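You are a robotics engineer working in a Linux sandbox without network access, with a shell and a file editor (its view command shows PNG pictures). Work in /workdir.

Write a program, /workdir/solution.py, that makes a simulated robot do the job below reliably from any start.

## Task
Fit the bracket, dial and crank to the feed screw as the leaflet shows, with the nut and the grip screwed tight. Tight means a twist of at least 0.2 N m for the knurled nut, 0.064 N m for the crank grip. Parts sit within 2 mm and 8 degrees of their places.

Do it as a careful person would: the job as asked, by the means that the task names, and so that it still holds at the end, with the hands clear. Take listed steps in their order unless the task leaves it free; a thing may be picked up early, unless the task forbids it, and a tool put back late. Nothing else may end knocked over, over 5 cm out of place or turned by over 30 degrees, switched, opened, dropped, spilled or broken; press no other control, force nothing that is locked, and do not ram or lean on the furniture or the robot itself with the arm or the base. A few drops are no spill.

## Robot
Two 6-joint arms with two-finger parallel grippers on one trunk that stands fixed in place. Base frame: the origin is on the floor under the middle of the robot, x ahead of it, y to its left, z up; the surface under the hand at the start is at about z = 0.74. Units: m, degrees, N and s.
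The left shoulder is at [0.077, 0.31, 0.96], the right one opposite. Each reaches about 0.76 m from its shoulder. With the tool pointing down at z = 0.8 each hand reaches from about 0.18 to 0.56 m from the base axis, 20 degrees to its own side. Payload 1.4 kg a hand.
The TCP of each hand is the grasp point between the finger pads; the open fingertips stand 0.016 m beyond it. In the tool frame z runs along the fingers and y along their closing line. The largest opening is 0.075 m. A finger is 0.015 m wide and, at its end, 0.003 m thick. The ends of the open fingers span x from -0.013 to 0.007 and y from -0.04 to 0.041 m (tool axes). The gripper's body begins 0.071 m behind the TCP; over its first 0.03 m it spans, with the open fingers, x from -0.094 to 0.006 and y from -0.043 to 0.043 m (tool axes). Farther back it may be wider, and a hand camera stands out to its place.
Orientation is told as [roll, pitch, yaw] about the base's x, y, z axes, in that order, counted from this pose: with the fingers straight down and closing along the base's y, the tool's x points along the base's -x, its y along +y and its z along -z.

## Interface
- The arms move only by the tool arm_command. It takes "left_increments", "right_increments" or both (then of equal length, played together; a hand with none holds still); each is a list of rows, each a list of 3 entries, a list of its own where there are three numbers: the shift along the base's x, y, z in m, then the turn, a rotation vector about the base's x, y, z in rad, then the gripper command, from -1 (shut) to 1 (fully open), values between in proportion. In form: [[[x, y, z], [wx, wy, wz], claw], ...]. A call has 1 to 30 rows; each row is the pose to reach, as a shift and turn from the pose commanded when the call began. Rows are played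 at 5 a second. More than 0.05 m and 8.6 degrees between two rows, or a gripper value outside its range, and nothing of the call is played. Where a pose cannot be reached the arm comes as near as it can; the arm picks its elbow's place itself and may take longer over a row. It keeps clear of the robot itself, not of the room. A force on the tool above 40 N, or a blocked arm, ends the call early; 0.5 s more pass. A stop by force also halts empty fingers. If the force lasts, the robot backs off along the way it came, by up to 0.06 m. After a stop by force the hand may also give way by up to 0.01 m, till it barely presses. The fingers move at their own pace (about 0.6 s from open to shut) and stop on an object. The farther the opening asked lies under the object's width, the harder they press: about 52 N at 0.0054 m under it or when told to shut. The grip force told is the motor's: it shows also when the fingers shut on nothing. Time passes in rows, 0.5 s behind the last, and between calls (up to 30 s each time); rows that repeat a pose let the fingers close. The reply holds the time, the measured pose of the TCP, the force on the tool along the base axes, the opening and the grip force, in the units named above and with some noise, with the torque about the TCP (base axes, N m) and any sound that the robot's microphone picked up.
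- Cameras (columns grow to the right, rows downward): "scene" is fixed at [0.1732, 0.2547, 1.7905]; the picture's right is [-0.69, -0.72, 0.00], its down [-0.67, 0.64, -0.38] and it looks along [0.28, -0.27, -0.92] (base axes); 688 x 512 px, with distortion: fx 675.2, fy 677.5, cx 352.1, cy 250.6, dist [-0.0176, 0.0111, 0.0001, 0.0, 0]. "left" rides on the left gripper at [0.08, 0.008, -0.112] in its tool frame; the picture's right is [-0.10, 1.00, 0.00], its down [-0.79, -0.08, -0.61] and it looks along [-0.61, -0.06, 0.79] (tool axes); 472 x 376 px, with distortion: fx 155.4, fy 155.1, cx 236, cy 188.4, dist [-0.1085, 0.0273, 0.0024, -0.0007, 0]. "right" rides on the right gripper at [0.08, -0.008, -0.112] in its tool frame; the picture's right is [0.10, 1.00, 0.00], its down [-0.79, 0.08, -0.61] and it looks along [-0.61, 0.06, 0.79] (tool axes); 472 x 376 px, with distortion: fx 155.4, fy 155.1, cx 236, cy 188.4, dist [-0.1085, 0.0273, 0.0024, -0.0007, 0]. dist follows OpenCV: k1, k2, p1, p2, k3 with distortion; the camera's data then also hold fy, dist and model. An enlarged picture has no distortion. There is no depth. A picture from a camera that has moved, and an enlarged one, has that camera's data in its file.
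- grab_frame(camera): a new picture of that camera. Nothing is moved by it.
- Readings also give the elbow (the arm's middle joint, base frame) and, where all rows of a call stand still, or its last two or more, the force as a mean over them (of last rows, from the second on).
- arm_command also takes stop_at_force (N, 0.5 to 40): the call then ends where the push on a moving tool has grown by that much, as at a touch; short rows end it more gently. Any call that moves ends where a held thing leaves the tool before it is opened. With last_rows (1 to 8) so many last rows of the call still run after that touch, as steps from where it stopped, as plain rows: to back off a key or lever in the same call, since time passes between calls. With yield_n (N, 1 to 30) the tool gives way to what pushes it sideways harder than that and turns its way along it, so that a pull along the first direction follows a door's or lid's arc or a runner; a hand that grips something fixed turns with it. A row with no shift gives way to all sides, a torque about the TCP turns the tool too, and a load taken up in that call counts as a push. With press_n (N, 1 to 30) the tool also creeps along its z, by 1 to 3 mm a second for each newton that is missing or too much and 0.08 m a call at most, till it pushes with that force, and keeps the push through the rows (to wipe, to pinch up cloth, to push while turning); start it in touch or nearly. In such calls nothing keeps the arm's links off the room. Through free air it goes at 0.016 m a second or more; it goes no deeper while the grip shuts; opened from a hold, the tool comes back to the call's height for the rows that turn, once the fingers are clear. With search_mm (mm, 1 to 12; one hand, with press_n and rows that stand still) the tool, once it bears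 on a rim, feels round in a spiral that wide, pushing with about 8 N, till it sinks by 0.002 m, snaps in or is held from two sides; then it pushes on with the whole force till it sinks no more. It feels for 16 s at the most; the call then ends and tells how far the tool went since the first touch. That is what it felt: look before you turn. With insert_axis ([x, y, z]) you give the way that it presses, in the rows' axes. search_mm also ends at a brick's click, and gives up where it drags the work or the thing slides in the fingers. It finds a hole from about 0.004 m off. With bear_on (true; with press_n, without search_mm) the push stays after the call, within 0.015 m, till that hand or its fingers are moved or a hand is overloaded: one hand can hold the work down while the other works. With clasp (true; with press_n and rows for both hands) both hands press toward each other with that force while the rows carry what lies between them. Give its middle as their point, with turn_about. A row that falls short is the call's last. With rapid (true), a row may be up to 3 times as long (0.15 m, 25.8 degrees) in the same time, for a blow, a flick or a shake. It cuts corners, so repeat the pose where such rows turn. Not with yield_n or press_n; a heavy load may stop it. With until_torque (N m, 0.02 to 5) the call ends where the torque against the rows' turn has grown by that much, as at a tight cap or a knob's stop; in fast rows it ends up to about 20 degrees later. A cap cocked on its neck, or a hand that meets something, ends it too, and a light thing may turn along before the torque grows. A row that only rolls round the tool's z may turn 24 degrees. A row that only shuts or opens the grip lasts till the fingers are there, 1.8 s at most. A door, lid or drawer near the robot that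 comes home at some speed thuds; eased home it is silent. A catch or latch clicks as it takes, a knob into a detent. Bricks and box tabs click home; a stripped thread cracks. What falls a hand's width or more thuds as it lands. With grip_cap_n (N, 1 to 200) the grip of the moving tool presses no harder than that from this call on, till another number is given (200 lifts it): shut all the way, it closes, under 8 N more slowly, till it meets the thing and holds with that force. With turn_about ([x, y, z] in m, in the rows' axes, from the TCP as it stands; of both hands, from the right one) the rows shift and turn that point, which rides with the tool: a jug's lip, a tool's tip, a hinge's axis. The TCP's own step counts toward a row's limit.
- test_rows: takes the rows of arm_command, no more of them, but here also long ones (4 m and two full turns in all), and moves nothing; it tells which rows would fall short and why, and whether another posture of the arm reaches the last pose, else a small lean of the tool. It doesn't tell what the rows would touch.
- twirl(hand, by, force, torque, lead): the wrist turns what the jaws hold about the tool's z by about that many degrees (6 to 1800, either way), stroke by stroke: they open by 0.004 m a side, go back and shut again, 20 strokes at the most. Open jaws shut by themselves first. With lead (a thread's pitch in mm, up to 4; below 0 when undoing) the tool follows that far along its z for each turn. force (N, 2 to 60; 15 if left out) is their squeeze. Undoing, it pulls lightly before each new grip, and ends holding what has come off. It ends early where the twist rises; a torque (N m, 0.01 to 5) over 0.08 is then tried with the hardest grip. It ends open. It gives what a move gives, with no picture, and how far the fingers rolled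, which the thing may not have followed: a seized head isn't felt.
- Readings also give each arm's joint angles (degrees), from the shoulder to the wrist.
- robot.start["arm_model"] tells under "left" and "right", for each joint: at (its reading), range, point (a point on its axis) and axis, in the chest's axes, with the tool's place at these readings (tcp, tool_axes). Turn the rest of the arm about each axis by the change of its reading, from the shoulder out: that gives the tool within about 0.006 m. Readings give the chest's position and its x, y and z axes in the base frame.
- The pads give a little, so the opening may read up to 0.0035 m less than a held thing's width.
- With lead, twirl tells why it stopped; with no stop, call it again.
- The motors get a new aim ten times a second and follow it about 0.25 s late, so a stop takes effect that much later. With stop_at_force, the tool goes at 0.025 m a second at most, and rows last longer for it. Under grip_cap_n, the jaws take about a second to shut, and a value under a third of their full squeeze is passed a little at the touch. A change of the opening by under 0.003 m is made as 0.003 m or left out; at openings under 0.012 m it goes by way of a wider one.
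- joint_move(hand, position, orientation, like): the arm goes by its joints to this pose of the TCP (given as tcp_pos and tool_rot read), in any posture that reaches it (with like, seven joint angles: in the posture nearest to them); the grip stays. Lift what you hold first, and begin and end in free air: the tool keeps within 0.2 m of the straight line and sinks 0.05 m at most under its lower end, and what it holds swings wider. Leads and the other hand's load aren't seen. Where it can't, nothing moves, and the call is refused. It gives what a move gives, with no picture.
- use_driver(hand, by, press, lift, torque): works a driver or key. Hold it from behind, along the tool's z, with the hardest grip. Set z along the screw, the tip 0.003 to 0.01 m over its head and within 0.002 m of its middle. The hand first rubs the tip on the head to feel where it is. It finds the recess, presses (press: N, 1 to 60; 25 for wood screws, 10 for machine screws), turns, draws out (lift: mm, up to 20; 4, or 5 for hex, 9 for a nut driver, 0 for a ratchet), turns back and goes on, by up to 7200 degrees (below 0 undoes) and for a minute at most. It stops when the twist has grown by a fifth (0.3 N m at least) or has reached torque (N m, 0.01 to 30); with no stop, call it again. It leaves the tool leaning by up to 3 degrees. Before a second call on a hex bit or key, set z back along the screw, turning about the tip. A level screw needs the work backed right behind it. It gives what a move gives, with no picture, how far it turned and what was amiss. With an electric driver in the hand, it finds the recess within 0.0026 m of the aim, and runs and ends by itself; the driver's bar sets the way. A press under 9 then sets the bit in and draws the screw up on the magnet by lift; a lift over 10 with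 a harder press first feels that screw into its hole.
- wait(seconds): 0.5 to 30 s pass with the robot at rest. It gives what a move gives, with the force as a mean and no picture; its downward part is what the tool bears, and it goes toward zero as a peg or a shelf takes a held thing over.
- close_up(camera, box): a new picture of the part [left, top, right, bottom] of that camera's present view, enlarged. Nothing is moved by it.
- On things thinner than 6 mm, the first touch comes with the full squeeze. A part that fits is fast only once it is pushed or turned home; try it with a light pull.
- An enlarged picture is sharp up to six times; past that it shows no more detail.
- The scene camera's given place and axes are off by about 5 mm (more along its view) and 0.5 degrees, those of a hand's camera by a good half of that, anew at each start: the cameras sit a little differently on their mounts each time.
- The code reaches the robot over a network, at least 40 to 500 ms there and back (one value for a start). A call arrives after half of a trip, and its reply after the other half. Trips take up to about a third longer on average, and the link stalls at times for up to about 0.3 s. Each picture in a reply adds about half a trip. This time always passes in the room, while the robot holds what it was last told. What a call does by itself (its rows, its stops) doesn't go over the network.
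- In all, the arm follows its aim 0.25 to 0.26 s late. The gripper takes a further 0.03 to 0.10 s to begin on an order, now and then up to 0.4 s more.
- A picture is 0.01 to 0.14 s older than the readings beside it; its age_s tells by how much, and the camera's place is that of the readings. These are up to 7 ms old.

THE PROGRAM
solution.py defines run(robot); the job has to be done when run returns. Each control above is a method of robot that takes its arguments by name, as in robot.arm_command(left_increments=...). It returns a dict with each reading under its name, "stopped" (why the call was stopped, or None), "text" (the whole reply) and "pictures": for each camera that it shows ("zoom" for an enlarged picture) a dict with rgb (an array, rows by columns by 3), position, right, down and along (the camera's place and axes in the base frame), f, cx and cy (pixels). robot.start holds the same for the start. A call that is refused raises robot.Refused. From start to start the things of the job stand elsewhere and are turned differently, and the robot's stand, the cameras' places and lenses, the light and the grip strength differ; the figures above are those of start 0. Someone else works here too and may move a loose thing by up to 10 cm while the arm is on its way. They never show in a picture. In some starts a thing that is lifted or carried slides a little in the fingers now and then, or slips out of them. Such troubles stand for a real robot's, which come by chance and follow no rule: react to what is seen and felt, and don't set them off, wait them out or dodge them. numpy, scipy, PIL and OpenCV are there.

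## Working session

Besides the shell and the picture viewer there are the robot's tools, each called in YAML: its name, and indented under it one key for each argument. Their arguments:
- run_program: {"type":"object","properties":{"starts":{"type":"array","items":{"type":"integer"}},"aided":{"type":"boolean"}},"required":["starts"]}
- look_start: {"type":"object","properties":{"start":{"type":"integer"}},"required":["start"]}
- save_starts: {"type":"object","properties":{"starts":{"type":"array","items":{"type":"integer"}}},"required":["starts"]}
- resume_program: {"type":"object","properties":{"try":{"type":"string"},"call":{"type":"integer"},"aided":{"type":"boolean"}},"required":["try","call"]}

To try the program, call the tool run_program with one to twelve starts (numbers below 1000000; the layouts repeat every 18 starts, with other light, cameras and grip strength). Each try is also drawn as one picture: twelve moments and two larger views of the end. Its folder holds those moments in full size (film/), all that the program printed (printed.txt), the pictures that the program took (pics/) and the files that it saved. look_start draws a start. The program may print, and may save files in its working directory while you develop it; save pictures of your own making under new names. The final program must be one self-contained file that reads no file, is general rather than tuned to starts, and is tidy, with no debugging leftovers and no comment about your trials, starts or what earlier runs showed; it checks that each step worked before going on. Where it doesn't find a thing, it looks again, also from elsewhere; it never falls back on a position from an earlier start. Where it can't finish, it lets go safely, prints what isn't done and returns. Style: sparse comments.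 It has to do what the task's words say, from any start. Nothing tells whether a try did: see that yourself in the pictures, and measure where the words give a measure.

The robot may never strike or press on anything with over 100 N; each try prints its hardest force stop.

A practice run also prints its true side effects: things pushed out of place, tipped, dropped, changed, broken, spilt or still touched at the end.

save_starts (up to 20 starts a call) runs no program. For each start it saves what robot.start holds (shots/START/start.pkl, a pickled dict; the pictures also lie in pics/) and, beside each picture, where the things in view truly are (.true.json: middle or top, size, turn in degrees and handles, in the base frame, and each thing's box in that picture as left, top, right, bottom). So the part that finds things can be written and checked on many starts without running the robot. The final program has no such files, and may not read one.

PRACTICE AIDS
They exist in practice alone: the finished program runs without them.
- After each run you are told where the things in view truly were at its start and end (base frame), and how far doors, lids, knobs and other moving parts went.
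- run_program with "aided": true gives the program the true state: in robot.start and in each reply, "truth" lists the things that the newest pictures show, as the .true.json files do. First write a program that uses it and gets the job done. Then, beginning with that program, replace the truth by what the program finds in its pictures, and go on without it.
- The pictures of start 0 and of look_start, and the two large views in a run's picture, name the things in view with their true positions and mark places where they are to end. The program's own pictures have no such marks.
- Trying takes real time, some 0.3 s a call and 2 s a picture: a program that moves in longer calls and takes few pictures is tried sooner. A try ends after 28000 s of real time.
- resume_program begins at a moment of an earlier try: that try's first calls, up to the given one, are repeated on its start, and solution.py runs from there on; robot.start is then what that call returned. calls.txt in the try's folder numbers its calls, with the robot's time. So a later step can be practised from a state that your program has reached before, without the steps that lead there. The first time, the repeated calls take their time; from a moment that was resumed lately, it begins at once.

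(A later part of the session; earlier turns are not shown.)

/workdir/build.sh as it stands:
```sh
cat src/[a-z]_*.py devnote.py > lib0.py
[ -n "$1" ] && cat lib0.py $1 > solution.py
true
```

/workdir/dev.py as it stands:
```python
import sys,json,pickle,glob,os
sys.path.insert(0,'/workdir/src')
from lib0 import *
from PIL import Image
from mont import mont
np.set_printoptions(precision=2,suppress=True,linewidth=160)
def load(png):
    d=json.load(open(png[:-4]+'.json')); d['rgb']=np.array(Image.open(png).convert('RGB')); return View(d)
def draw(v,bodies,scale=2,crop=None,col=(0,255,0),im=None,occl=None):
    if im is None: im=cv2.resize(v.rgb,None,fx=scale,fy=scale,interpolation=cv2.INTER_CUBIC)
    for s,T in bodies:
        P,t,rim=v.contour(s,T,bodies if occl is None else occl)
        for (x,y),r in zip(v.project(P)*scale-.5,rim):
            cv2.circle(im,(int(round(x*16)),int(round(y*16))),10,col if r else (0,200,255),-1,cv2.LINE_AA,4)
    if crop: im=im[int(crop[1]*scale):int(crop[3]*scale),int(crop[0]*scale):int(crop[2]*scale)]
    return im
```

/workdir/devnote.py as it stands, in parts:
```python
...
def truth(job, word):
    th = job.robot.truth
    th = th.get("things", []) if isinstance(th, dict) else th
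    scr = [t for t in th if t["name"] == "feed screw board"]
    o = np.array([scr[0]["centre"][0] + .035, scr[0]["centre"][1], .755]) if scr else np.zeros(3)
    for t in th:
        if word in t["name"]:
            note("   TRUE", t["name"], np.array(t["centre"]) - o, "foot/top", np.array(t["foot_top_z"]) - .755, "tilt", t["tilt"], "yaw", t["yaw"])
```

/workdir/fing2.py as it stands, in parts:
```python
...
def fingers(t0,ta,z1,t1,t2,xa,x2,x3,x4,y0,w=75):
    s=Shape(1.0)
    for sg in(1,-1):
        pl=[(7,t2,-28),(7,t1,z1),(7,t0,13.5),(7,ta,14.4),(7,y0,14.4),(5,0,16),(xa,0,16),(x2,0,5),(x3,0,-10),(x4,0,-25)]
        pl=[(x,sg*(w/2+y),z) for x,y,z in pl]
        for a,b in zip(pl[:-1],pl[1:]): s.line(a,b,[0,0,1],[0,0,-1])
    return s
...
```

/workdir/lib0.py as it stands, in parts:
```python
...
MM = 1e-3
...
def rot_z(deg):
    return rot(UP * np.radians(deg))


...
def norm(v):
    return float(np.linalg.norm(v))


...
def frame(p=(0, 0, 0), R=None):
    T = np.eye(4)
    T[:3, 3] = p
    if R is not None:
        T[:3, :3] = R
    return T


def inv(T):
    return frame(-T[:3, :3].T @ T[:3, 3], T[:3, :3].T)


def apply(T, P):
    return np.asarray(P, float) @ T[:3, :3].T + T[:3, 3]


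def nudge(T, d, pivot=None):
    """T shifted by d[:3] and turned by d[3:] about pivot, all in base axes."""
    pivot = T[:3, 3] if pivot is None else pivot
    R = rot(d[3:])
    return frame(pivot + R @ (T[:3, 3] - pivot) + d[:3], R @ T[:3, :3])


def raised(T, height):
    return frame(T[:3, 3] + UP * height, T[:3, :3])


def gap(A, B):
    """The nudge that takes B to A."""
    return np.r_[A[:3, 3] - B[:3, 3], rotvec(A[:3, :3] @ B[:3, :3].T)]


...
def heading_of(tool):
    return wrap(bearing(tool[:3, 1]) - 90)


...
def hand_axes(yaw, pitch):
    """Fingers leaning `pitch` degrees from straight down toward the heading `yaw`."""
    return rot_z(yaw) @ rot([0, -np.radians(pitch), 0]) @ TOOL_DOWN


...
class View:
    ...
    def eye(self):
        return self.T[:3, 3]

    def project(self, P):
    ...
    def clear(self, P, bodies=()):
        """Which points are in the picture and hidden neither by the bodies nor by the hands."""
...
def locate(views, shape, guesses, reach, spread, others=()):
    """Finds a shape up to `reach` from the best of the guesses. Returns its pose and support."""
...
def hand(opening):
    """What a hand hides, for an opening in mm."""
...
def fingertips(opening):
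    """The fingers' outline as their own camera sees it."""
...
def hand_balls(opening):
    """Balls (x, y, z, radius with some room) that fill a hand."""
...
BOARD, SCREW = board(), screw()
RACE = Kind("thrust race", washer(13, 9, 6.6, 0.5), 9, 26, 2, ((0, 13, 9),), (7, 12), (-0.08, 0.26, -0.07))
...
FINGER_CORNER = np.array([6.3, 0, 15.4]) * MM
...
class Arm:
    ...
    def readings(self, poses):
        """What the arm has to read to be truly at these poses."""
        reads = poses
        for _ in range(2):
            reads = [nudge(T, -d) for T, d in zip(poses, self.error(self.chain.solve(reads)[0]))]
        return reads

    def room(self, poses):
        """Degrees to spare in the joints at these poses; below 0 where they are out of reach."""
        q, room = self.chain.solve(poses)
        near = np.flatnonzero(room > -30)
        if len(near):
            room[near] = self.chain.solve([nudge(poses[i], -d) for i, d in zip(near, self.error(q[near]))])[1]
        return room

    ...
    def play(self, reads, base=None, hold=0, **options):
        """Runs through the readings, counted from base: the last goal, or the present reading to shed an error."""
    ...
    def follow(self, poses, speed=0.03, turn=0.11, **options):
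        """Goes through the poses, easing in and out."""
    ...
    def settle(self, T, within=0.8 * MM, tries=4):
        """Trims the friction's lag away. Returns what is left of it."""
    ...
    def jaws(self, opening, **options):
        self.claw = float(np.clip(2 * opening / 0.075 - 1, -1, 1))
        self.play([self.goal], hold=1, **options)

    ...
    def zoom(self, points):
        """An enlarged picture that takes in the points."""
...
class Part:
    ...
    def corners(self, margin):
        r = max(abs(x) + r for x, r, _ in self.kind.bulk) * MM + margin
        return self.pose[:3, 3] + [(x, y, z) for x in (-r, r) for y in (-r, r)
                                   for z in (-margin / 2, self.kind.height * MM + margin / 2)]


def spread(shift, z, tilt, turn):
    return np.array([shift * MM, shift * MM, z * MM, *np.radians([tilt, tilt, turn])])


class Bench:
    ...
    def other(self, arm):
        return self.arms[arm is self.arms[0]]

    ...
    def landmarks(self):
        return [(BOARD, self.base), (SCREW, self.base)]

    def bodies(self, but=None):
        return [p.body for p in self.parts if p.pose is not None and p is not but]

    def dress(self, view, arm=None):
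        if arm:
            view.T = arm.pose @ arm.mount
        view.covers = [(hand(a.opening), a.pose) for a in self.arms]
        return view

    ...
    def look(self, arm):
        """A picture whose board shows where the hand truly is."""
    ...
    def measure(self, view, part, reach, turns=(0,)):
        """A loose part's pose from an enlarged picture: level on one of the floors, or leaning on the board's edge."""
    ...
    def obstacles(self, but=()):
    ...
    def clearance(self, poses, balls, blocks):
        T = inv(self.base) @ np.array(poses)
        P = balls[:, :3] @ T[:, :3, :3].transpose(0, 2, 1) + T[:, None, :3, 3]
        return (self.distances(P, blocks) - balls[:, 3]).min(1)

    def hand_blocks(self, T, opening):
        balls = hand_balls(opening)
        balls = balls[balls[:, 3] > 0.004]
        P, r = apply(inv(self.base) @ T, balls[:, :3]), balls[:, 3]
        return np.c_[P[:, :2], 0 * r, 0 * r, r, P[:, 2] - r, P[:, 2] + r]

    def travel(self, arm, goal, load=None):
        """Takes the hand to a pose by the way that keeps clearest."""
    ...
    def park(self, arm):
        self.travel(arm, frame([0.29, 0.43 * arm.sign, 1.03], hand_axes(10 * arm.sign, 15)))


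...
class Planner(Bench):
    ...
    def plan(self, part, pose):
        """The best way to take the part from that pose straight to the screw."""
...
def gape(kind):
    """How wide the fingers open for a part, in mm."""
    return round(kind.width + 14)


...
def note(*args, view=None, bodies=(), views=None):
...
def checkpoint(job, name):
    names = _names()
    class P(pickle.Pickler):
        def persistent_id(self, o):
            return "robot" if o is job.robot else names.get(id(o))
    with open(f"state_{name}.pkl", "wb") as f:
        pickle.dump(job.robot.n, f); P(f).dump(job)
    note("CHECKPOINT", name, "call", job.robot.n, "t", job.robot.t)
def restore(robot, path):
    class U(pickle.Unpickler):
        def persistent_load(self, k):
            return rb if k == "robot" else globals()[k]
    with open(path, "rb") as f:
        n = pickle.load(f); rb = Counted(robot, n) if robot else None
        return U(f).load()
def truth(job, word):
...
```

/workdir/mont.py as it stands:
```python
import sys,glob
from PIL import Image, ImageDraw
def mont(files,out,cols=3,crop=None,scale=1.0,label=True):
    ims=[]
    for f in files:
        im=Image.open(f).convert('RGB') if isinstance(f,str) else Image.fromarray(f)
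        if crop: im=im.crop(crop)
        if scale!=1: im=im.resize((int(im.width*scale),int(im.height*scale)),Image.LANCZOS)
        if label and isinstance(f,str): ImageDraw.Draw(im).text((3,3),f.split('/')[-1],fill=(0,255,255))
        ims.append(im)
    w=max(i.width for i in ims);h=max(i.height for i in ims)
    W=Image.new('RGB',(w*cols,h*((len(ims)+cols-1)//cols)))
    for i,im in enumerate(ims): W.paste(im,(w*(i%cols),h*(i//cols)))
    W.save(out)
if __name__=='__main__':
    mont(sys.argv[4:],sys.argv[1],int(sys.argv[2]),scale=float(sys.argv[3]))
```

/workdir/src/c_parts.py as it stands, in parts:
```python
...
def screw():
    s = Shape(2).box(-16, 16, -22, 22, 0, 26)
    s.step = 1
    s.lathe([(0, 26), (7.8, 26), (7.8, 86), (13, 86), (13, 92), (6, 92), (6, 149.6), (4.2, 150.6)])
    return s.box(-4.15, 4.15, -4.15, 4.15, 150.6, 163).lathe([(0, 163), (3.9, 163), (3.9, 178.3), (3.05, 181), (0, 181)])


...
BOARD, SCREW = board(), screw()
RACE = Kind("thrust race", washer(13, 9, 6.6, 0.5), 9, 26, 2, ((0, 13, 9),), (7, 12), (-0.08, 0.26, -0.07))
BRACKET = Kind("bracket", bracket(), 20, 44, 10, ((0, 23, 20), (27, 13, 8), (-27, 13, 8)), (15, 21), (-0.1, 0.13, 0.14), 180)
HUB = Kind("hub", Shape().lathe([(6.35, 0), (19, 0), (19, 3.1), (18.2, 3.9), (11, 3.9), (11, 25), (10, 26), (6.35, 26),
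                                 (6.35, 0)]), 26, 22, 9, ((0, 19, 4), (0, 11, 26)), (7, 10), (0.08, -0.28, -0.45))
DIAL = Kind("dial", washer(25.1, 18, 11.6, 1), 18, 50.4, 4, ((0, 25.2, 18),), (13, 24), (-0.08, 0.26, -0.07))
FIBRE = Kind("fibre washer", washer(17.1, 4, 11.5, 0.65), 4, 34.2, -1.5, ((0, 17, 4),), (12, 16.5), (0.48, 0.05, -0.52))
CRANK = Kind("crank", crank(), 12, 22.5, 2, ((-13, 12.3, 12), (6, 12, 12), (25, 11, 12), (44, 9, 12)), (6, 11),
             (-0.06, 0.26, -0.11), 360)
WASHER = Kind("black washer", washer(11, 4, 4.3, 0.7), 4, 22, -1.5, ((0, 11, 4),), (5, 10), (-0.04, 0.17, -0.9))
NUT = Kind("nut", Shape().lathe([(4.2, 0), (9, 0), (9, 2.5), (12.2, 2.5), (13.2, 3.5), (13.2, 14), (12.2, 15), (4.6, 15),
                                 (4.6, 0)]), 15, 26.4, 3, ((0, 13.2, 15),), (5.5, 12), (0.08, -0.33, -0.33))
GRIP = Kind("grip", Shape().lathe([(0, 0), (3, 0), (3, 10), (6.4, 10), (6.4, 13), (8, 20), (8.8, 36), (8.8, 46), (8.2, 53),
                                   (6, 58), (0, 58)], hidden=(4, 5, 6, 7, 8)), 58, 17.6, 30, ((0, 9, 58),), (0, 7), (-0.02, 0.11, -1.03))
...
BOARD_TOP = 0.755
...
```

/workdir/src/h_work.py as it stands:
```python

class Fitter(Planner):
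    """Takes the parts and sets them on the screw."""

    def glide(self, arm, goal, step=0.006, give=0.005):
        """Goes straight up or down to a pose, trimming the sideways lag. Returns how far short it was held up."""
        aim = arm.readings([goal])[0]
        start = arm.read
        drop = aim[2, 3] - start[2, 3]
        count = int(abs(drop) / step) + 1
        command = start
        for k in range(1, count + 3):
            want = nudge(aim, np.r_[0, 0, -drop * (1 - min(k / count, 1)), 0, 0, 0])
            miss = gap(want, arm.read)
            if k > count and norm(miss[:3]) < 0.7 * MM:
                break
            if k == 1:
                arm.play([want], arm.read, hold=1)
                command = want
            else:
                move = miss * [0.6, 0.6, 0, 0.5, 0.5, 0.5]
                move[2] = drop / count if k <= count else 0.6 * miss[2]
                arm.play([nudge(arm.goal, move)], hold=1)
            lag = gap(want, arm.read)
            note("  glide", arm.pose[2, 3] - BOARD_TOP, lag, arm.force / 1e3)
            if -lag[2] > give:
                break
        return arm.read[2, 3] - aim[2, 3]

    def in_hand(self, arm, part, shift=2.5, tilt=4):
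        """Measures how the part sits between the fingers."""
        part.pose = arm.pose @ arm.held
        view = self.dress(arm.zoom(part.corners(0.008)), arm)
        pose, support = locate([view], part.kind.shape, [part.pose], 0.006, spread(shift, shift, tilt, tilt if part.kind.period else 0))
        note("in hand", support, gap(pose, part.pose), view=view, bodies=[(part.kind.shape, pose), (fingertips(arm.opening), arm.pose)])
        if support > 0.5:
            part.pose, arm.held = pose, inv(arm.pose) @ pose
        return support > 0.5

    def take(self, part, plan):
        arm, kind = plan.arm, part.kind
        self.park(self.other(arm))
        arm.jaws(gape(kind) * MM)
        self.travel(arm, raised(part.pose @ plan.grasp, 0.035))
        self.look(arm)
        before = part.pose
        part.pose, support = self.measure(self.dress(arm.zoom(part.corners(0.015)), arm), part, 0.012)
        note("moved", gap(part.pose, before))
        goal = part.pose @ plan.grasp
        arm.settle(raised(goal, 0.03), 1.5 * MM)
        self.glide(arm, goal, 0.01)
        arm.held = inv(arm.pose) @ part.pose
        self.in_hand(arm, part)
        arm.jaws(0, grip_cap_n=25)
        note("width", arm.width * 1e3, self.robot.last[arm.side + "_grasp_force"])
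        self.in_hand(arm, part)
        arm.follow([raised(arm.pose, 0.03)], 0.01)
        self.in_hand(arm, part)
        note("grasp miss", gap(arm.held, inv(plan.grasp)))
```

```bash
cd /workdir && python mont.py /tmp/m.png 2 0.8 runs/013_start18/dbg/031.jpg runs/013_start18/dbg/033.jpg runs/013_start18/dbg/034.jpg runs/013_start18/dbg/035.jpg
```

```text
(no output)
```

View /tmp/m.png

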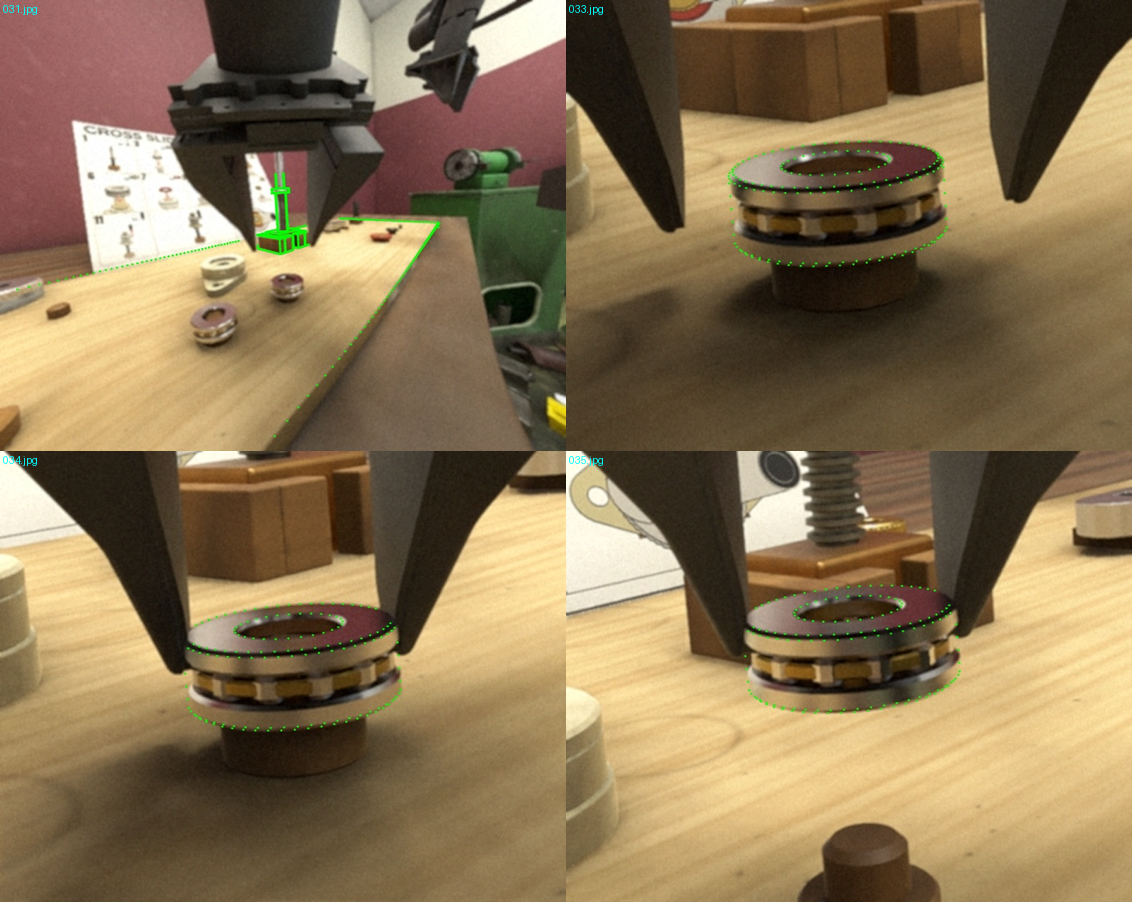

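```bash
cd /workdir && ls runs/013_start18/pics | tail -8 && cat > t12.py <<'EOF'
from dev import *
import lib0
b=lib0.restore(None,'runs/013_start18/state_held.pkl');a=b.arms[0];p=b.parts[0]
fs=sorted(glob.glob('runs/013_start18/pics/*zoom.png'))
v=load(fs[-1]);v.T=a.mount
ims=[]
for op in (25,26):
    im=draw(v,[(fingertips(op),np.eye(4)),(RACE.shape,a.held)],2,occl=[])
    for s in(1,-1):
        x,y=v.project(FINGER_CORNER+[0,s*.013,0])*2;cv2.circle(im,(int(x),int(y)),4,(255,0,0),-1)
    ims.append(im[150:600])
print(apply(inv(a.held),FINGER_CORNER+[0,.013,0])*1e3, apply(inv(a.held),FINGER_CORNER-[0,.013,0])*1e3, heading_of(a.pose), a.mount[:3,3]*1e3, a.camera[:3,3]*1e3)
Image.fromarray(np.vstack(ims)[::-1,::-1]).save('/tmp/m.png')
EOF
python t12.py
```

```text
065_zoom.json
065_zoom.png
075_zoom.json
075_zoom.png
077_zoom.json
077_zoom.png
080_zoom.json
080_zoom.png
[10.73  7.84  3.7 ] [ -6.24 -11.85   3.25] -40.08235603652591 [  75.15    7.27 -103.93] [  80.51    8.58 -112.45]
```

View /tmp/m.png

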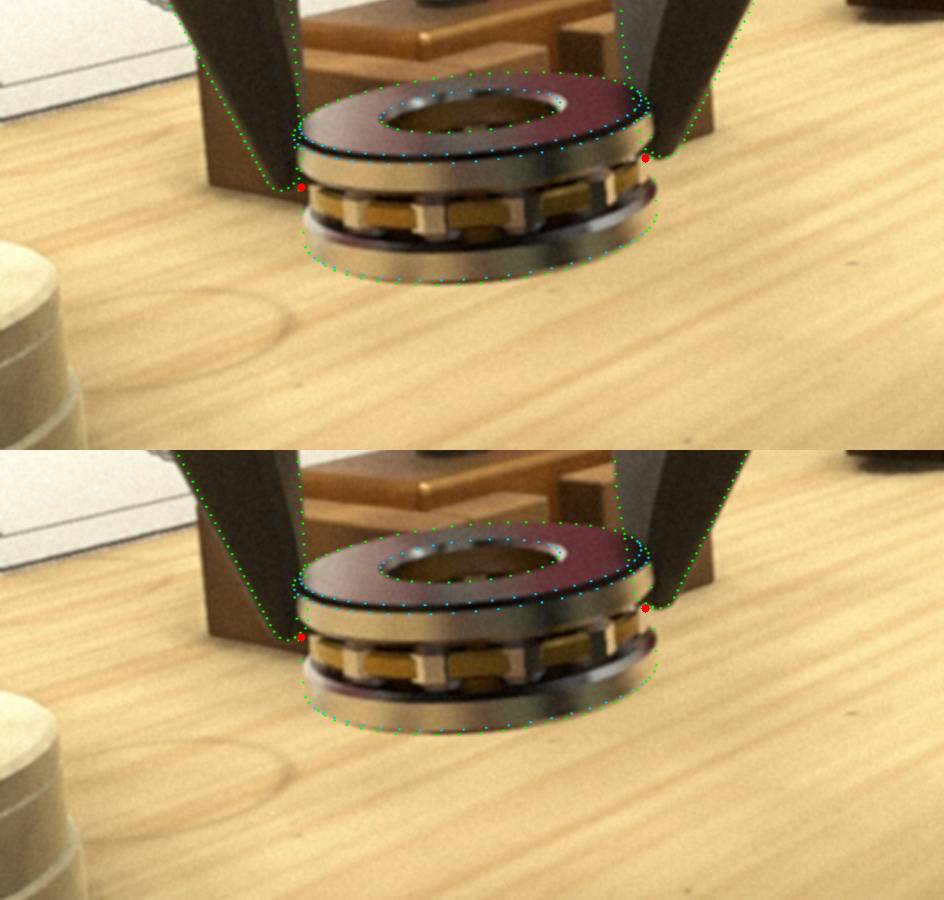

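```bash
cd /workdir && cat >> src/h_work.py <<'EOF'

    def watch(self, arm, tools, point):
        """Brings the free hand's camera to where it sees the point across the working hand's line of sight."""
        helper = self.other(arm)
        ahead = heading_of(tools[0])
        options = [(side, far, high, pitch, squint) for side in (-120, -105, -90, -75, -60, -45, 45, 60, 75, 90, 105, 120)
                   for far in (0.2, 0.24, 0.3) for high in (0.03, 0.08) for pitch in (25, 45) for squint in (-35, 0, 35)
                   if np.sin(np.radians(ahead + side)) * arm.sign > -0.3]
        poses = []
        for side, far, high, pitch, squint in options:
            R = hand_axes(ahead + side + squint, pitch)
            poses.append(frame(point + rot_z(ahead + side) @ [-far, 0, high] - R @ helper.mount[:3, 3], R))
        blocks = np.concatenate([self.obstacles(), self.SPINDLE, *(self.hand_blocks(T, 60) for T in tools)])
        side, far, _, _, squint = np.transpose(options)
        merit = (np.abs(np.sin(np.radians(side))) - 2 * far - 0.002 * np.abs(squint)
                 + 20 * np.minimum(self.clearance(poses, hand_balls(75), blocks) - 0.03, 0)
                 + 0.1 * np.minimum(helper.room(poses) - 5, 0))
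        points = point + np.array([(x, y, z) for x in (-1, 0, 1) for y in (-1, 0, 1) for z in (-3, -1, 1, 2)]) * 0.012
        best = -np.inf, None
        for i in np.argsort(-merit)[:40]:
            helper.lens.T = poses[i] @ helper.mount
            score = merit[i] + helper.lens.clear(points, [(hand(75), poses[i])]).mean()
            best = max(best, (score, i))
        note("watch", options[best[1]], best[0])
        if helper.opening < 70:
            helper.jaws(0.075)
        self.travel(helper, poses[best[1]])
        self.look(helper)

    def gauge(self, arm, part, level):
        """Measures the held part against the screw, from both hands."""
        part.pose = arm.pose @ arm.held
        stack = [(SCREW, self.base), *(p.body for p in self.parts if p.fitted)]
        points = np.r_[part.corners(0.006), apply(self.base, [(0, 0, level - 0.025), (0, 0, level)])]
        views = [self.dress(a.zoom(points), a) for a in (arm, self.other(arm))]
        shifts = []
        for v in views:
            T, support = locate([v], SCREW, [self.base], 0.006, spread(2, 2, 0.01, 0.01), self.bodies())
            v.T = self.base @ inv(T) @ v.T
            shifts += [support, gap(T, self.base)[:3]]
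        pose, support = locate(views, part.kind.shape, [part.pose], 0.006, spread(3, 3, 3, 3 if part.kind.period else 0), stack)
        note("gauge", *shifts, support, gap(pose, part.pose), "at", gap(pose, self.base), views=views, bodies=[(part.kind.shape, pose), *stack])
        if support > 0.5:
            part.pose, arm.held = pose, inv(arm.pose) @ pose
        return support > 0.5
EOF
cat > e9.py <<'EOF'
def run(robot):
    b=restore(robot,'/workdir/runs/013_start18/state_held.pkl')
    p=b.parts[0];plan=b.plan_now;arm=plan.arm
    def at(h): return raised(plan.target,h-p.seat)@inv(arm.held)
    b.travel(arm,at(.2),p)
    b.look(arm)
    b.watch(arm,[at(.2),at(.14),at(p.seat)],apply(b.base,[0,0,.181]))
    b.gauge(arm,p,.181)
    arm.settle(at(.187),.6*MM)
    b.gauge(arm,p,.181)
    truth(b,'race')
    checkpoint(b,'hover')
    for h in (.17,.155,.14,.11,.092):
        short=b.glide(arm,at(h))
        b.gauge(arm,p,h)
        truth(b,'race');truth(b,'feed screw')
        if short>.004: break
    checkpoint(b,'down')
    arm.jaws(gape(p.kind)*MM)
    arm.follow([raised(arm.pose,.1)],.015)
    b.look(b.other(arm));truth(b,'race')
EOF
sh build.sh e9.py && python -c "import solution"
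```

```text
(no output)
```

resume_program:
  try: "013_start18"
  call: 66
  aided: true

```text
start 18: the program ran to its end; ended at 145 s after 50 calls; force stops 0; side effects: none; picture: runs/014_start18/film.png
truly, at the start (base frame, m): thrust race middle [0.365, 0.025, 0.766], turned -90.0 degrees; thrust race middle [0.365, 0.085, 0.766], turned -90.0 degrees; screw bracket middle [0.44, 0.041, 0.765], turned 139.0 degrees; dial hub middle [0.365, 0.239, 0.768], turned -8.0 degrees; graduated dial middle [0.541, 0.21, 0.764], turned -85.0 degrees; fibre washer middle [0.365, -0.195, 0.764], turned -90.0 degrees; crank arm middle [0.48, -0.249, 0.768], turned -90.0 degrees; black washer middle [0.365, -0.26, 0.764], turned -90.0 degrees; knurled nut middle [0.556, -0.176, 0.763], turned -171.0 degrees; crank grip middle [0.48, -0.355, 0.788], turned -90.0 degrees; feed screw middle [0.48, -0.085, 0.845], turned -90.0 degrees; feed screw board middle [0.445, -0.085, 0.758], turned -90.0 degrees
truly, at the end (base frame, m): thrust race middle [0.48, -0.086, 0.851], turned -89.0 degrees; thrust race middle [0.365, 0.085, 0.766], turned -90.0 degrees; screw bracket middle [0.44, 0.041, 0.765], turned 139.0 degrees; dial hub middle [0.365, 0.239, 0.768], turned -8.0 degrees; graduated dial middle [0.541, 0.21, 0.764], turned -85.0 degrees; fibre washer middle [0.365, -0.195, 0.764], turned -90.0 degrees; crank arm middle [0.48, -0.249, 0.768], turned -90.0 degrees; black washer middle [0.365, -0.26, 0.764], turned -90.0 degrees; knurled nut middle [0.556, -0.176, 0.763], turned -171.0 degrees; crank grip middle [0.48, -0.355, 0.788], turned -90.0 degrees; feed screw middle [0.48, -0.085, 0.845], turned -90.0 degrees; feed screw board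 middle [0.445, -0.085, 0.758], turned -90.0 degrees; leaflet middle [0.728, -0.051, 0.873], turned -90.0 degrees
```

```bash
cd /workdir && d=$(ls -d runs/* | tail -1) && echo $d && cat $d/notes.txt | grep -v "board\|-115.0 170" | cut -c1-200
```

```text
runs/014_start18
0s travel left [476.2 -78.0 973.8] -0.002 [14.3 16.8]
1s look left 0.670 [-0.6 0.5 -0.0 0.2 -0.1 0.2] #1
1s watch (90 0.240 0.080 45 35) 1.450
1s travel right [327.7 -133.2 998.3] -0.002 [140.7 32.6]
1s look right 0.671 [-0.8 -2.8 -0.8 -0.5 0.1 -0.2] #2
1s gauge 0.344 [0.9 -0.7 0.1] 0.725 [0.7 0.9 0.6] 0.890 [-0.9 0.4 -0.8 0.1 0.1 0.0] at [-3.5 2.4 200.0 1.1 0.4 0.2] #3 #4
1s gauge 0.447 [1.2 -0.8 1.0] 0.784 [0.9 0.8 0.7] 0.866 [-0.2 0.0 -1.2 -0.0 0.1 0.0] at [0.7 -1.5 186.2 -0.2 -0.3 1.0] #5 #6
1s    TRUE thrust race [1.0 -2.0 191.0] foot/top [186.0 195.0] tilt 0 yaw -89.0
1s CHECKPOINT hover call 78 t 109.7
1s   glide 0.199 [1.4 -2.1 1.5 -0.4 -0.3 -0.3] [4.4 -3.2 0.5]
1s   glide 0.198 [0.4 -0.7 -3.0 -0.1 -0.1 -0.2] [0.6 -0.6 2.0]
1s   glide 0.193 [-1.1 -0.7 -3.5 -0.1 -0.1 -0.3] [0.4 0.1 2.7]
1s   glide 0.190 [-0.3 -0.6 -0.6 -0.1 -0.1 -0.2] [0.7 -0.9 2.7]
1s   glide 0.190 [0.3 -0.0 -0.5 -0.1 -0.1 -0.1] [-1.3 0.8 1.4]
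1s gauge 0.472 [1.0 -0.4 0.3] 0.708 [0.9 0.6 0.9] 0.824 [-0.3 -0.2 0.5 0.1 0.2 0.0] at [-0.6 -0.2 171.0 0.3 0.4 1.0] #7 #8
1s    TRUE thrust race [-1.0 0.0 176.0] foot/top [171.0 180.0] tilt 0 yaw -89.0
1s    TRUE feed screw [0.0 0.0 90.0] foot/top [0.0 181.0] tilt 0 yaw -90.0
1s   glide 0.182 [0.8 -0.3 2.5 -0.0 -0.1 -0.1] [3.6 -2.9 0.5]
1s   glide 0.179 [-0.2 -0.4 0.7 0.1 0.2 -0.1] [1.4 -0.9 2.2]
1s   glide 0.174 [-1.0 -0.3 -0.1 0.2 0.3 -0.2] [-1.0 0.5 2.2]
1s   glide 0.174 [-0.6 0.1 0.3 0.2 0.3 -0.1] [-1.2 -0.9 2.1]
1s gauge 0.559 [0.9 0.6 0.4] 0.615 [0.3 0.3 -0.2] 0.663 [-0.7 -0.6 -0.0 -0.2 0.2 0.0] at [-0.1 -0.8 154.7 -0.4 -0.1 1.0] #9 #10
1s    TRUE thrust race [0.0 -1.0 159.0] foot/top [155.0 164.0] tilt 1 yaw -89.0
1s    TRUE feed screw [0.0 0.0 90.0] foot/top [0.0 181.0] tilt 0 yaw -90.0
1s   glide 0.170 [0.3 0.5 -1.6 0.2 -0.2 -0.1] [-1.2 0.9 0.6]
1s   glide 0.165 [1.0 0.9 -1.4 -0.1 -0.2 0.1] [0.1 -1.2 2.2]
1s   glide 0.160 [-0.2 -0.4 -1.1 -0.2 -0.1 0.1] [0.4 -0.3 2.1]
1s   glide 0.160 [0.0 0.7 -0.6 -0.1 -0.0 0.2] [-1.8 0.6 1.4]
1s   glide 0.158 [0.6 0.3 1.1 -0.1 -0.0 0.2] [0.3 -0.7 1.0]
2s gauge 0.411 [0.7 0.0 0.6] 0.645 [0.0 -0.1 0.2] 0.551 [0.7 0.5 0.2 -1.8 -1.1 -0.0] at [0.1 0.3 139.1 -1.7 -1.0 0.7] #11 #12
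2s    TRUE thrust race [0.0 0.0 143.0] foot/top [138.0 148.0] tilt 1 yaw -89.0
2s    TRUE feed screw [0.0 0.0 90.0] foot/top [0.0 181.0] tilt 0 yaw -90.0
2s   glide 0.154 [-0.5 0.2 -2.1 1.2 0.4 0.2] [-5.5 5.9 -1.2]
2s   glide 0.148 [-0.6 0.8 -1.8 0.1 0.1 -0.0] [-6.1 6.3 -0.7]
2s   glide 0.144 [0.3 -0.1 -3.5 -0.0 -0.0 -0.0] [0.1 0.6 1.1]
2s   glide 0.137 [-0.8 -0.9 -2.6 -0.1 -0.1 -0.1] [0.4 -0.1 1.4]
2s   glide 0.130 [0.0 -0.1 -1.4 -0.1 -0.2 -0.0] [-0.1 -0.1 2.3]
2s   glide 0.129 [-0.1 -0.5 0.1 -0.0 -0.0 -0.0] [0.3 -0.8 1.3]
2s gauge 0.614 [0.9 -0.6 -0.2] 0.718 [0.3 -0.2 0.1] 0.873 [-0.3 -0.1 -0.0 2.1 1.0 0.0] at [-0.3 0.4 109.9 2.1 1.0 0.9] #13 #14
2s    TRUE thrust race [0.0 0.0 114.0] foot/top [108.0 119.0] tilt 2 yaw -89.0
2s    TRUE feed screw [0.0 0.0 90.0] foot/top [0.0 181.0] tilt 0 yaw -90.0
2s   glide 0.118 [-0.5 -0.7 4.6 -0.8 0.1 -0.1] [5.7 -5.4 -1.3]
2s   glide 0.113 [-0.9 -1.0 3.5 -0.3 0.6 -0.1] [4.7 -4.8 -0.7]
2s   glide 0.111 [-1.3 0.1 -0.9 0.2 0.9 -0.2] [1.9 -2.8 3.7]
2s   glide 0.111 [-1.2 -0.3 -0.6 0.2 0.5 -0.1] [-5.4 4.9 0.4]
2s   glide 0.111 [-0.7 0.1 -0.7 0.1 0.4 -0.1] [-5.4 5.4 0.4]
2s gauge 0.551 [1.6 -0.4 0.8] 0.763 [0.6 -0.1 1.3] 0.877 [-0.9 -0.1 -1.3 0.6 1.1 0.0] at [-0.0 -0.2 91.4 0.5 0.6 1.0] #15 #16
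2s    TRUE thrust race [0.0 -1.0 97.0] foot/top [92.0 101.0] tilt 1 yaw -89.0
2s    TRUE feed screw [0.0 0.0 90.0] foot/top [0.0 181.0] tilt 0 yaw -90.0
2s CHECKPOINT down call 113 t 140.1
2s look right 0.721 [0.4 0.3 0.1 -0.1 0.1 0.1] #17
2s    TRUE thrust race [0.0 -1.0 96.0] foot/top [92.0 101.0] tilt 0 yaw -89.0
```

```bash
cd /workdir && d=runs/014_start18/dbg && python mont.py /tmp/m.png 2 0.8 $d/005.jpg $d/006.jpg $d/011.jpg $d/012.jpg
```

```text
(no output)
```

View /tmp/m.png

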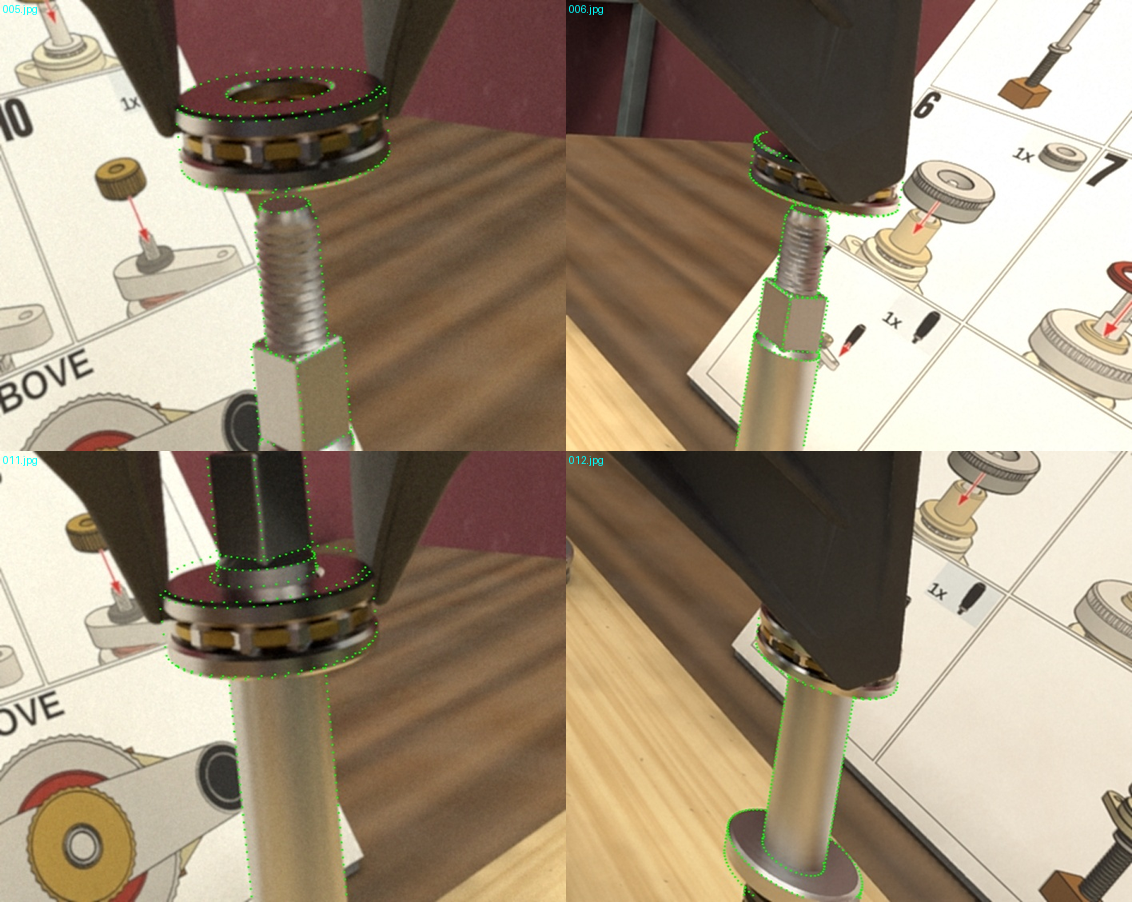

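```bash
cd /workdir && python - <<'EOF'
import re
s=open('src/h_work.py').read()
head,rest=s.split("    def watch(",1)
watch="    def watch("+rest.split("    def gauge(",1)[0]
new='''

class Fitter(Planner):
    """Takes the parts and sets them on the screw."""

    def glide(self, arm, goal, step=0.006, within=0.9 * MM, give=0.005):
        """Goes to a pose nearly above or below, trimming the lag on the way. False if it is held up."""
        aim = arm.readings([goal])[0]
        drop = aim[2, 3] - arm.read[2, 3]
        count = int(abs(drop) / step) + 1
        for k in range(1, count + 4):
            want = raised(aim, -drop * max(1 - k / count, 0))
            move = gap(want, arm.read)
            if k > count and norm(move[:3]) < within:
                break
            move *= 0.6 if k > 1 or norm(move[:2]) < 2 * MM else 0.85
            if k <= count:
                move[2] = drop / count
            stopped = arm.play([nudge(arm.goal, move)], hold=1)
            note("  glide", arm.pose[2, 3] - BOARD_TOP, gap(want, arm.read), arm.force / 1e3)
            if stopped or arm.read[2, 3] - want[2, 3] > give:
                return False
        return arm.read[2, 3] - aim[2, 3] < give / 2

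    def in_hand(self, arm, part):
        """Measures how the part sits between the fingers."""
        part.pose = arm.pose @ arm.held
        view = self.dress(arm.zoom(part.corners(0.008)), arm)
        pose, support = locate([view], part.kind.shape, [part.pose], 0.006, spread(2, 2, 3, 3 if part.kind.period else 0))
        note("in hand", support, gap(pose, part.pose), view=view, bodies=[(part.kind.shape, pose)])
        if support > 0.5:
            part.pose, arm.held = pose, inv(arm.pose) @ pose
        return support > 0.5

    def take(self, part, plan):
        arm, kind = plan.arm, part.kind
        self.park(self.other(arm))
        arm.jaws(gape(kind) * MM)
        self.travel(arm, raised(part.pose @ plan.grasp, 0.035))
        self.look(arm)
        before = part.pose
        part.pose, support = self.measure(self.dress(arm.zoom(part.corners(0.015)), arm), part, 0.012)
        note("moved", gap(part.pose, before))
        self.glide(arm, part.pose @ plan.grasp, 0.01)
        arm.held = inv(arm.pose) @ part.pose
        self.in_hand(arm, part)
        if norm(gap(part.pose @ plan.grasp, arm.pose)[:3] * [1, 1, 2]) > 2.5 * MM:
            self.glide(arm, part.pose @ plan.grasp)
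        r = arm.read
        arm.jaws(0, grip_cap_n=25)
        arm.held = inv(arm.pose) @ part.pose
        note("width", arm.width * 1e3, self.robot.last[arm.side + "_grasp_force"], gap(arm.read, r))
        arm.follow([raised(arm.pose, 0.03)], 0.01)
        self.in_hand(arm, part)
        note("grasp miss", gap(arm.held, inv(plan.grasp)))

'''+watch+'''    def sights(self, arms, points):
        """Enlarged pictures of the screw, each with its camera's place set right by the screw itself."""
        views = [self.dress(a.zoom(points), a) for a in arms]
        for v in views:
            T, support = locate([v], SCREW, [self.base], 0.005, spread(1.5, 1.5, 0.01, 0.01), self.bodies())
            note("  sight", support, gap(T, self.base)[:3])
            if support > 0.25:
                v.T = self.base @ inv(T) @ v.T
        return views

    def gauge(self, arm, part, level, tilt=3):
        """Measures the held part against the screw, from both hands."""
        part.pose = arm.pose @ arm.held
        stack = [(SCREW, self.base), *(p.body for p in self.parts if p.fitted)]
        views = self.sights([arm, self.other(arm)], np.r_[part.corners(0.006), apply(self.base, [(0, 0, level - 0.025), (0, 0, level)])])
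        pose, support = locate(views, part.kind.shape, [part.pose], 0.006, spread(3, 3, tilt, tilt if part.kind.period else 0), stack)
        note("gauge", support, gap(pose, part.pose), "at", gap(pose, self.base), views=views, bodies=[(part.kind.shape, pose), *stack])
        if support > 0.5:
            part.pose, arm.held = pose, inv(arm.pose) @ pose
        return support > 0.5

    def release_height(self, arm, part):
        """How low the part's foot can go before it or the fingertips meet the stack."""
        under = [p.seat + top * MM for p in self.parts if p.fitted for _, r, top in p.kind.bulk if r > part.kind.width / 2]
        return max(part.seat, max(under, default=0) - apply(inv(arm.held), FINGER_CORNER)[2]) + MM

    def slide_on(self, part, plan):
        arm, entry = plan.arm, self.entry(part)

        def at(height):
            return raised(plan.target, height - part.seat) @ inv(arm.held)

        self.travel(arm, at(entry + 0.02), part)
        self.look(arm)
        self.watch(arm, [at(entry + 0.02), at((entry + part.seat) / 2), at(part.seat)], apply(self.base, [0, 0, entry]))
        self.gauge(arm, part, entry)
        self.glide(arm, at(entry + 0.006))
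        self.gauge(arm, part, entry)
        truth(self, TRUE[part.kind])
        checkpoint(self, f"hover{self.parts.index(part)}")
        low = self.release_height(arm, part)
        for height in [h for h in (0.168, 0.155) if h > low] + [low]:
            ok = self.glide(arm, at(height), within=1.5 * MM)
            self.gauge(arm, part, height, 0.05)
            truth(self, TRUE[part.kind])
            if not ok:
                note("BLOCKED")
                break
        arm.jaws(gape(part.kind) * MM)
        arm.follow([raised(arm.pose, 0.2 - low)], 0.02)
        views = self.sights([self.other(arm)], part.corners(0.015))
        pose, support = locate(views, part.kind.shape, [plan.target], 0.006, spread(0.5, 3, 1, 3 if part.kind.period else 0), self.landmarks() + self.bodies(part))
        note("seated", support, gap(pose, plan.target), views=views, bodies=[(part.kind.shape, pose)])
        truth(self, TRUE[part.kind])
        part.pose, part.fitted = plan.target, True
'''
open('src/h_work.py','w').write(new)
s=open('src/c_parts.py').read()
s=s.replace("9, 26, 2, (","9, 26, 1.5, (").replace("34.2, -1.5","34.2, -2.2").replace("22, -1.5","22, -2.2")
open('src/c_parts.py','w').write(s)
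s=open('devnote.py').read()
s+='''TRUE = {RACE: "race", BRACKET: "bracket", HUB: "hub", DIAL: "graduated", FIBRE: "fibre", CRANK: "crank arm", WASHER: "black", NUT: "nut", GRIP: "grip"}
'''
s=s.replace('if word in t["name"]:','if word in t["name"] and "board" not in t["name"] and not (word == "race" and abs(t["centre"][0] - o[0] + .115) < .001 and t["centre"][2] < .767):')
open('devnote.py','w').write(s)
EOF
cat > e10.py <<'EOF'
def run(robot):
    b=restore(robot,'/workdir/runs/013_start18/state_survey.pkl')
    for i,p in enumerate(b.parts[:6]):
        note('=====',p.kind.name)
        plan=b.plan_now=b.plan(p,p.pose)
        b.take(p,plan)
        b.slide_on(p,plan)
        checkpoint(b,f'done{i}')
EOF
sh build.sh e10.py && python -c "import solution"
```

```text
(no output)
```

resume_program:
  try: "013_start18"
  call: 50
  aided: true

```text
start 18: the program ran to its end; ended at 461 s after 322 calls; force stops 0; side effects: none; picture: runs/015_start18/film.png
truly, at the start (base frame, m): thrust race middle [0.365, 0.025, 0.766], turned -90.0 degrees; thrust race middle [0.365, 0.085, 0.766], turned -90.0 degrees; screw bracket middle [0.44, 0.041, 0.765], turned 139.0 degrees; dial hub middle [0.365, 0.239, 0.768], turned -8.0 degrees; graduated dial middle [0.541, 0.21, 0.764], turned -85.0 degrees; fibre washer middle [0.365, -0.195, 0.764], turned -90.0 degrees; crank arm middle [0.48, -0.249, 0.768], turned -90.0 degrees; black washer middle [0.365, -0.26, 0.764], turned -90.0 degrees; knurled nut middle [0.556, -0.176, 0.763], turned -171.0 degrees; crank grip middle [0.48, -0.355, 0.788], turned -90.0 degrees; feed screw middle [0.48, -0.085, 0.845], turned -90.0 degrees; feed screw board middle [0.445, -0.085, 0.758], turned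 -90.0 degrees
truly, at the end (base frame, m): thrust race middle [0.48, -0.085, 0.876], turned -110.0 degrees; screw bracket middle [0.48, -0.085, 0.866], turned 89.0 degrees; dial hub middle [0.481, -0.086, 0.894], turned -37.0 degrees; graduated dial middle [0.481, -0.086, 0.894], turned -115.0 degrees; fibre washer middle [0.48, -0.086, 0.905], turned -80.0 degrees; crank arm middle [0.48, -0.249, 0.768], turned -90.0 degrees; black washer middle [0.365, -0.26, 0.764], turned -90.0 degrees; knurled nut middle [0.556, -0.176, 0.763], turned -171.0 degrees; crank grip middle [0.48, -0.355, 0.788], turned -90.0 degrees; feed screw middle [0.48, -0.085, 0.845], turned -90.0 degrees; feed screw board middle [0.445, -0.085, 0.758], turned -90.0 degrees; leaflet middle [0.728, -0.051, 0.873], turned -90.0 degrees
```

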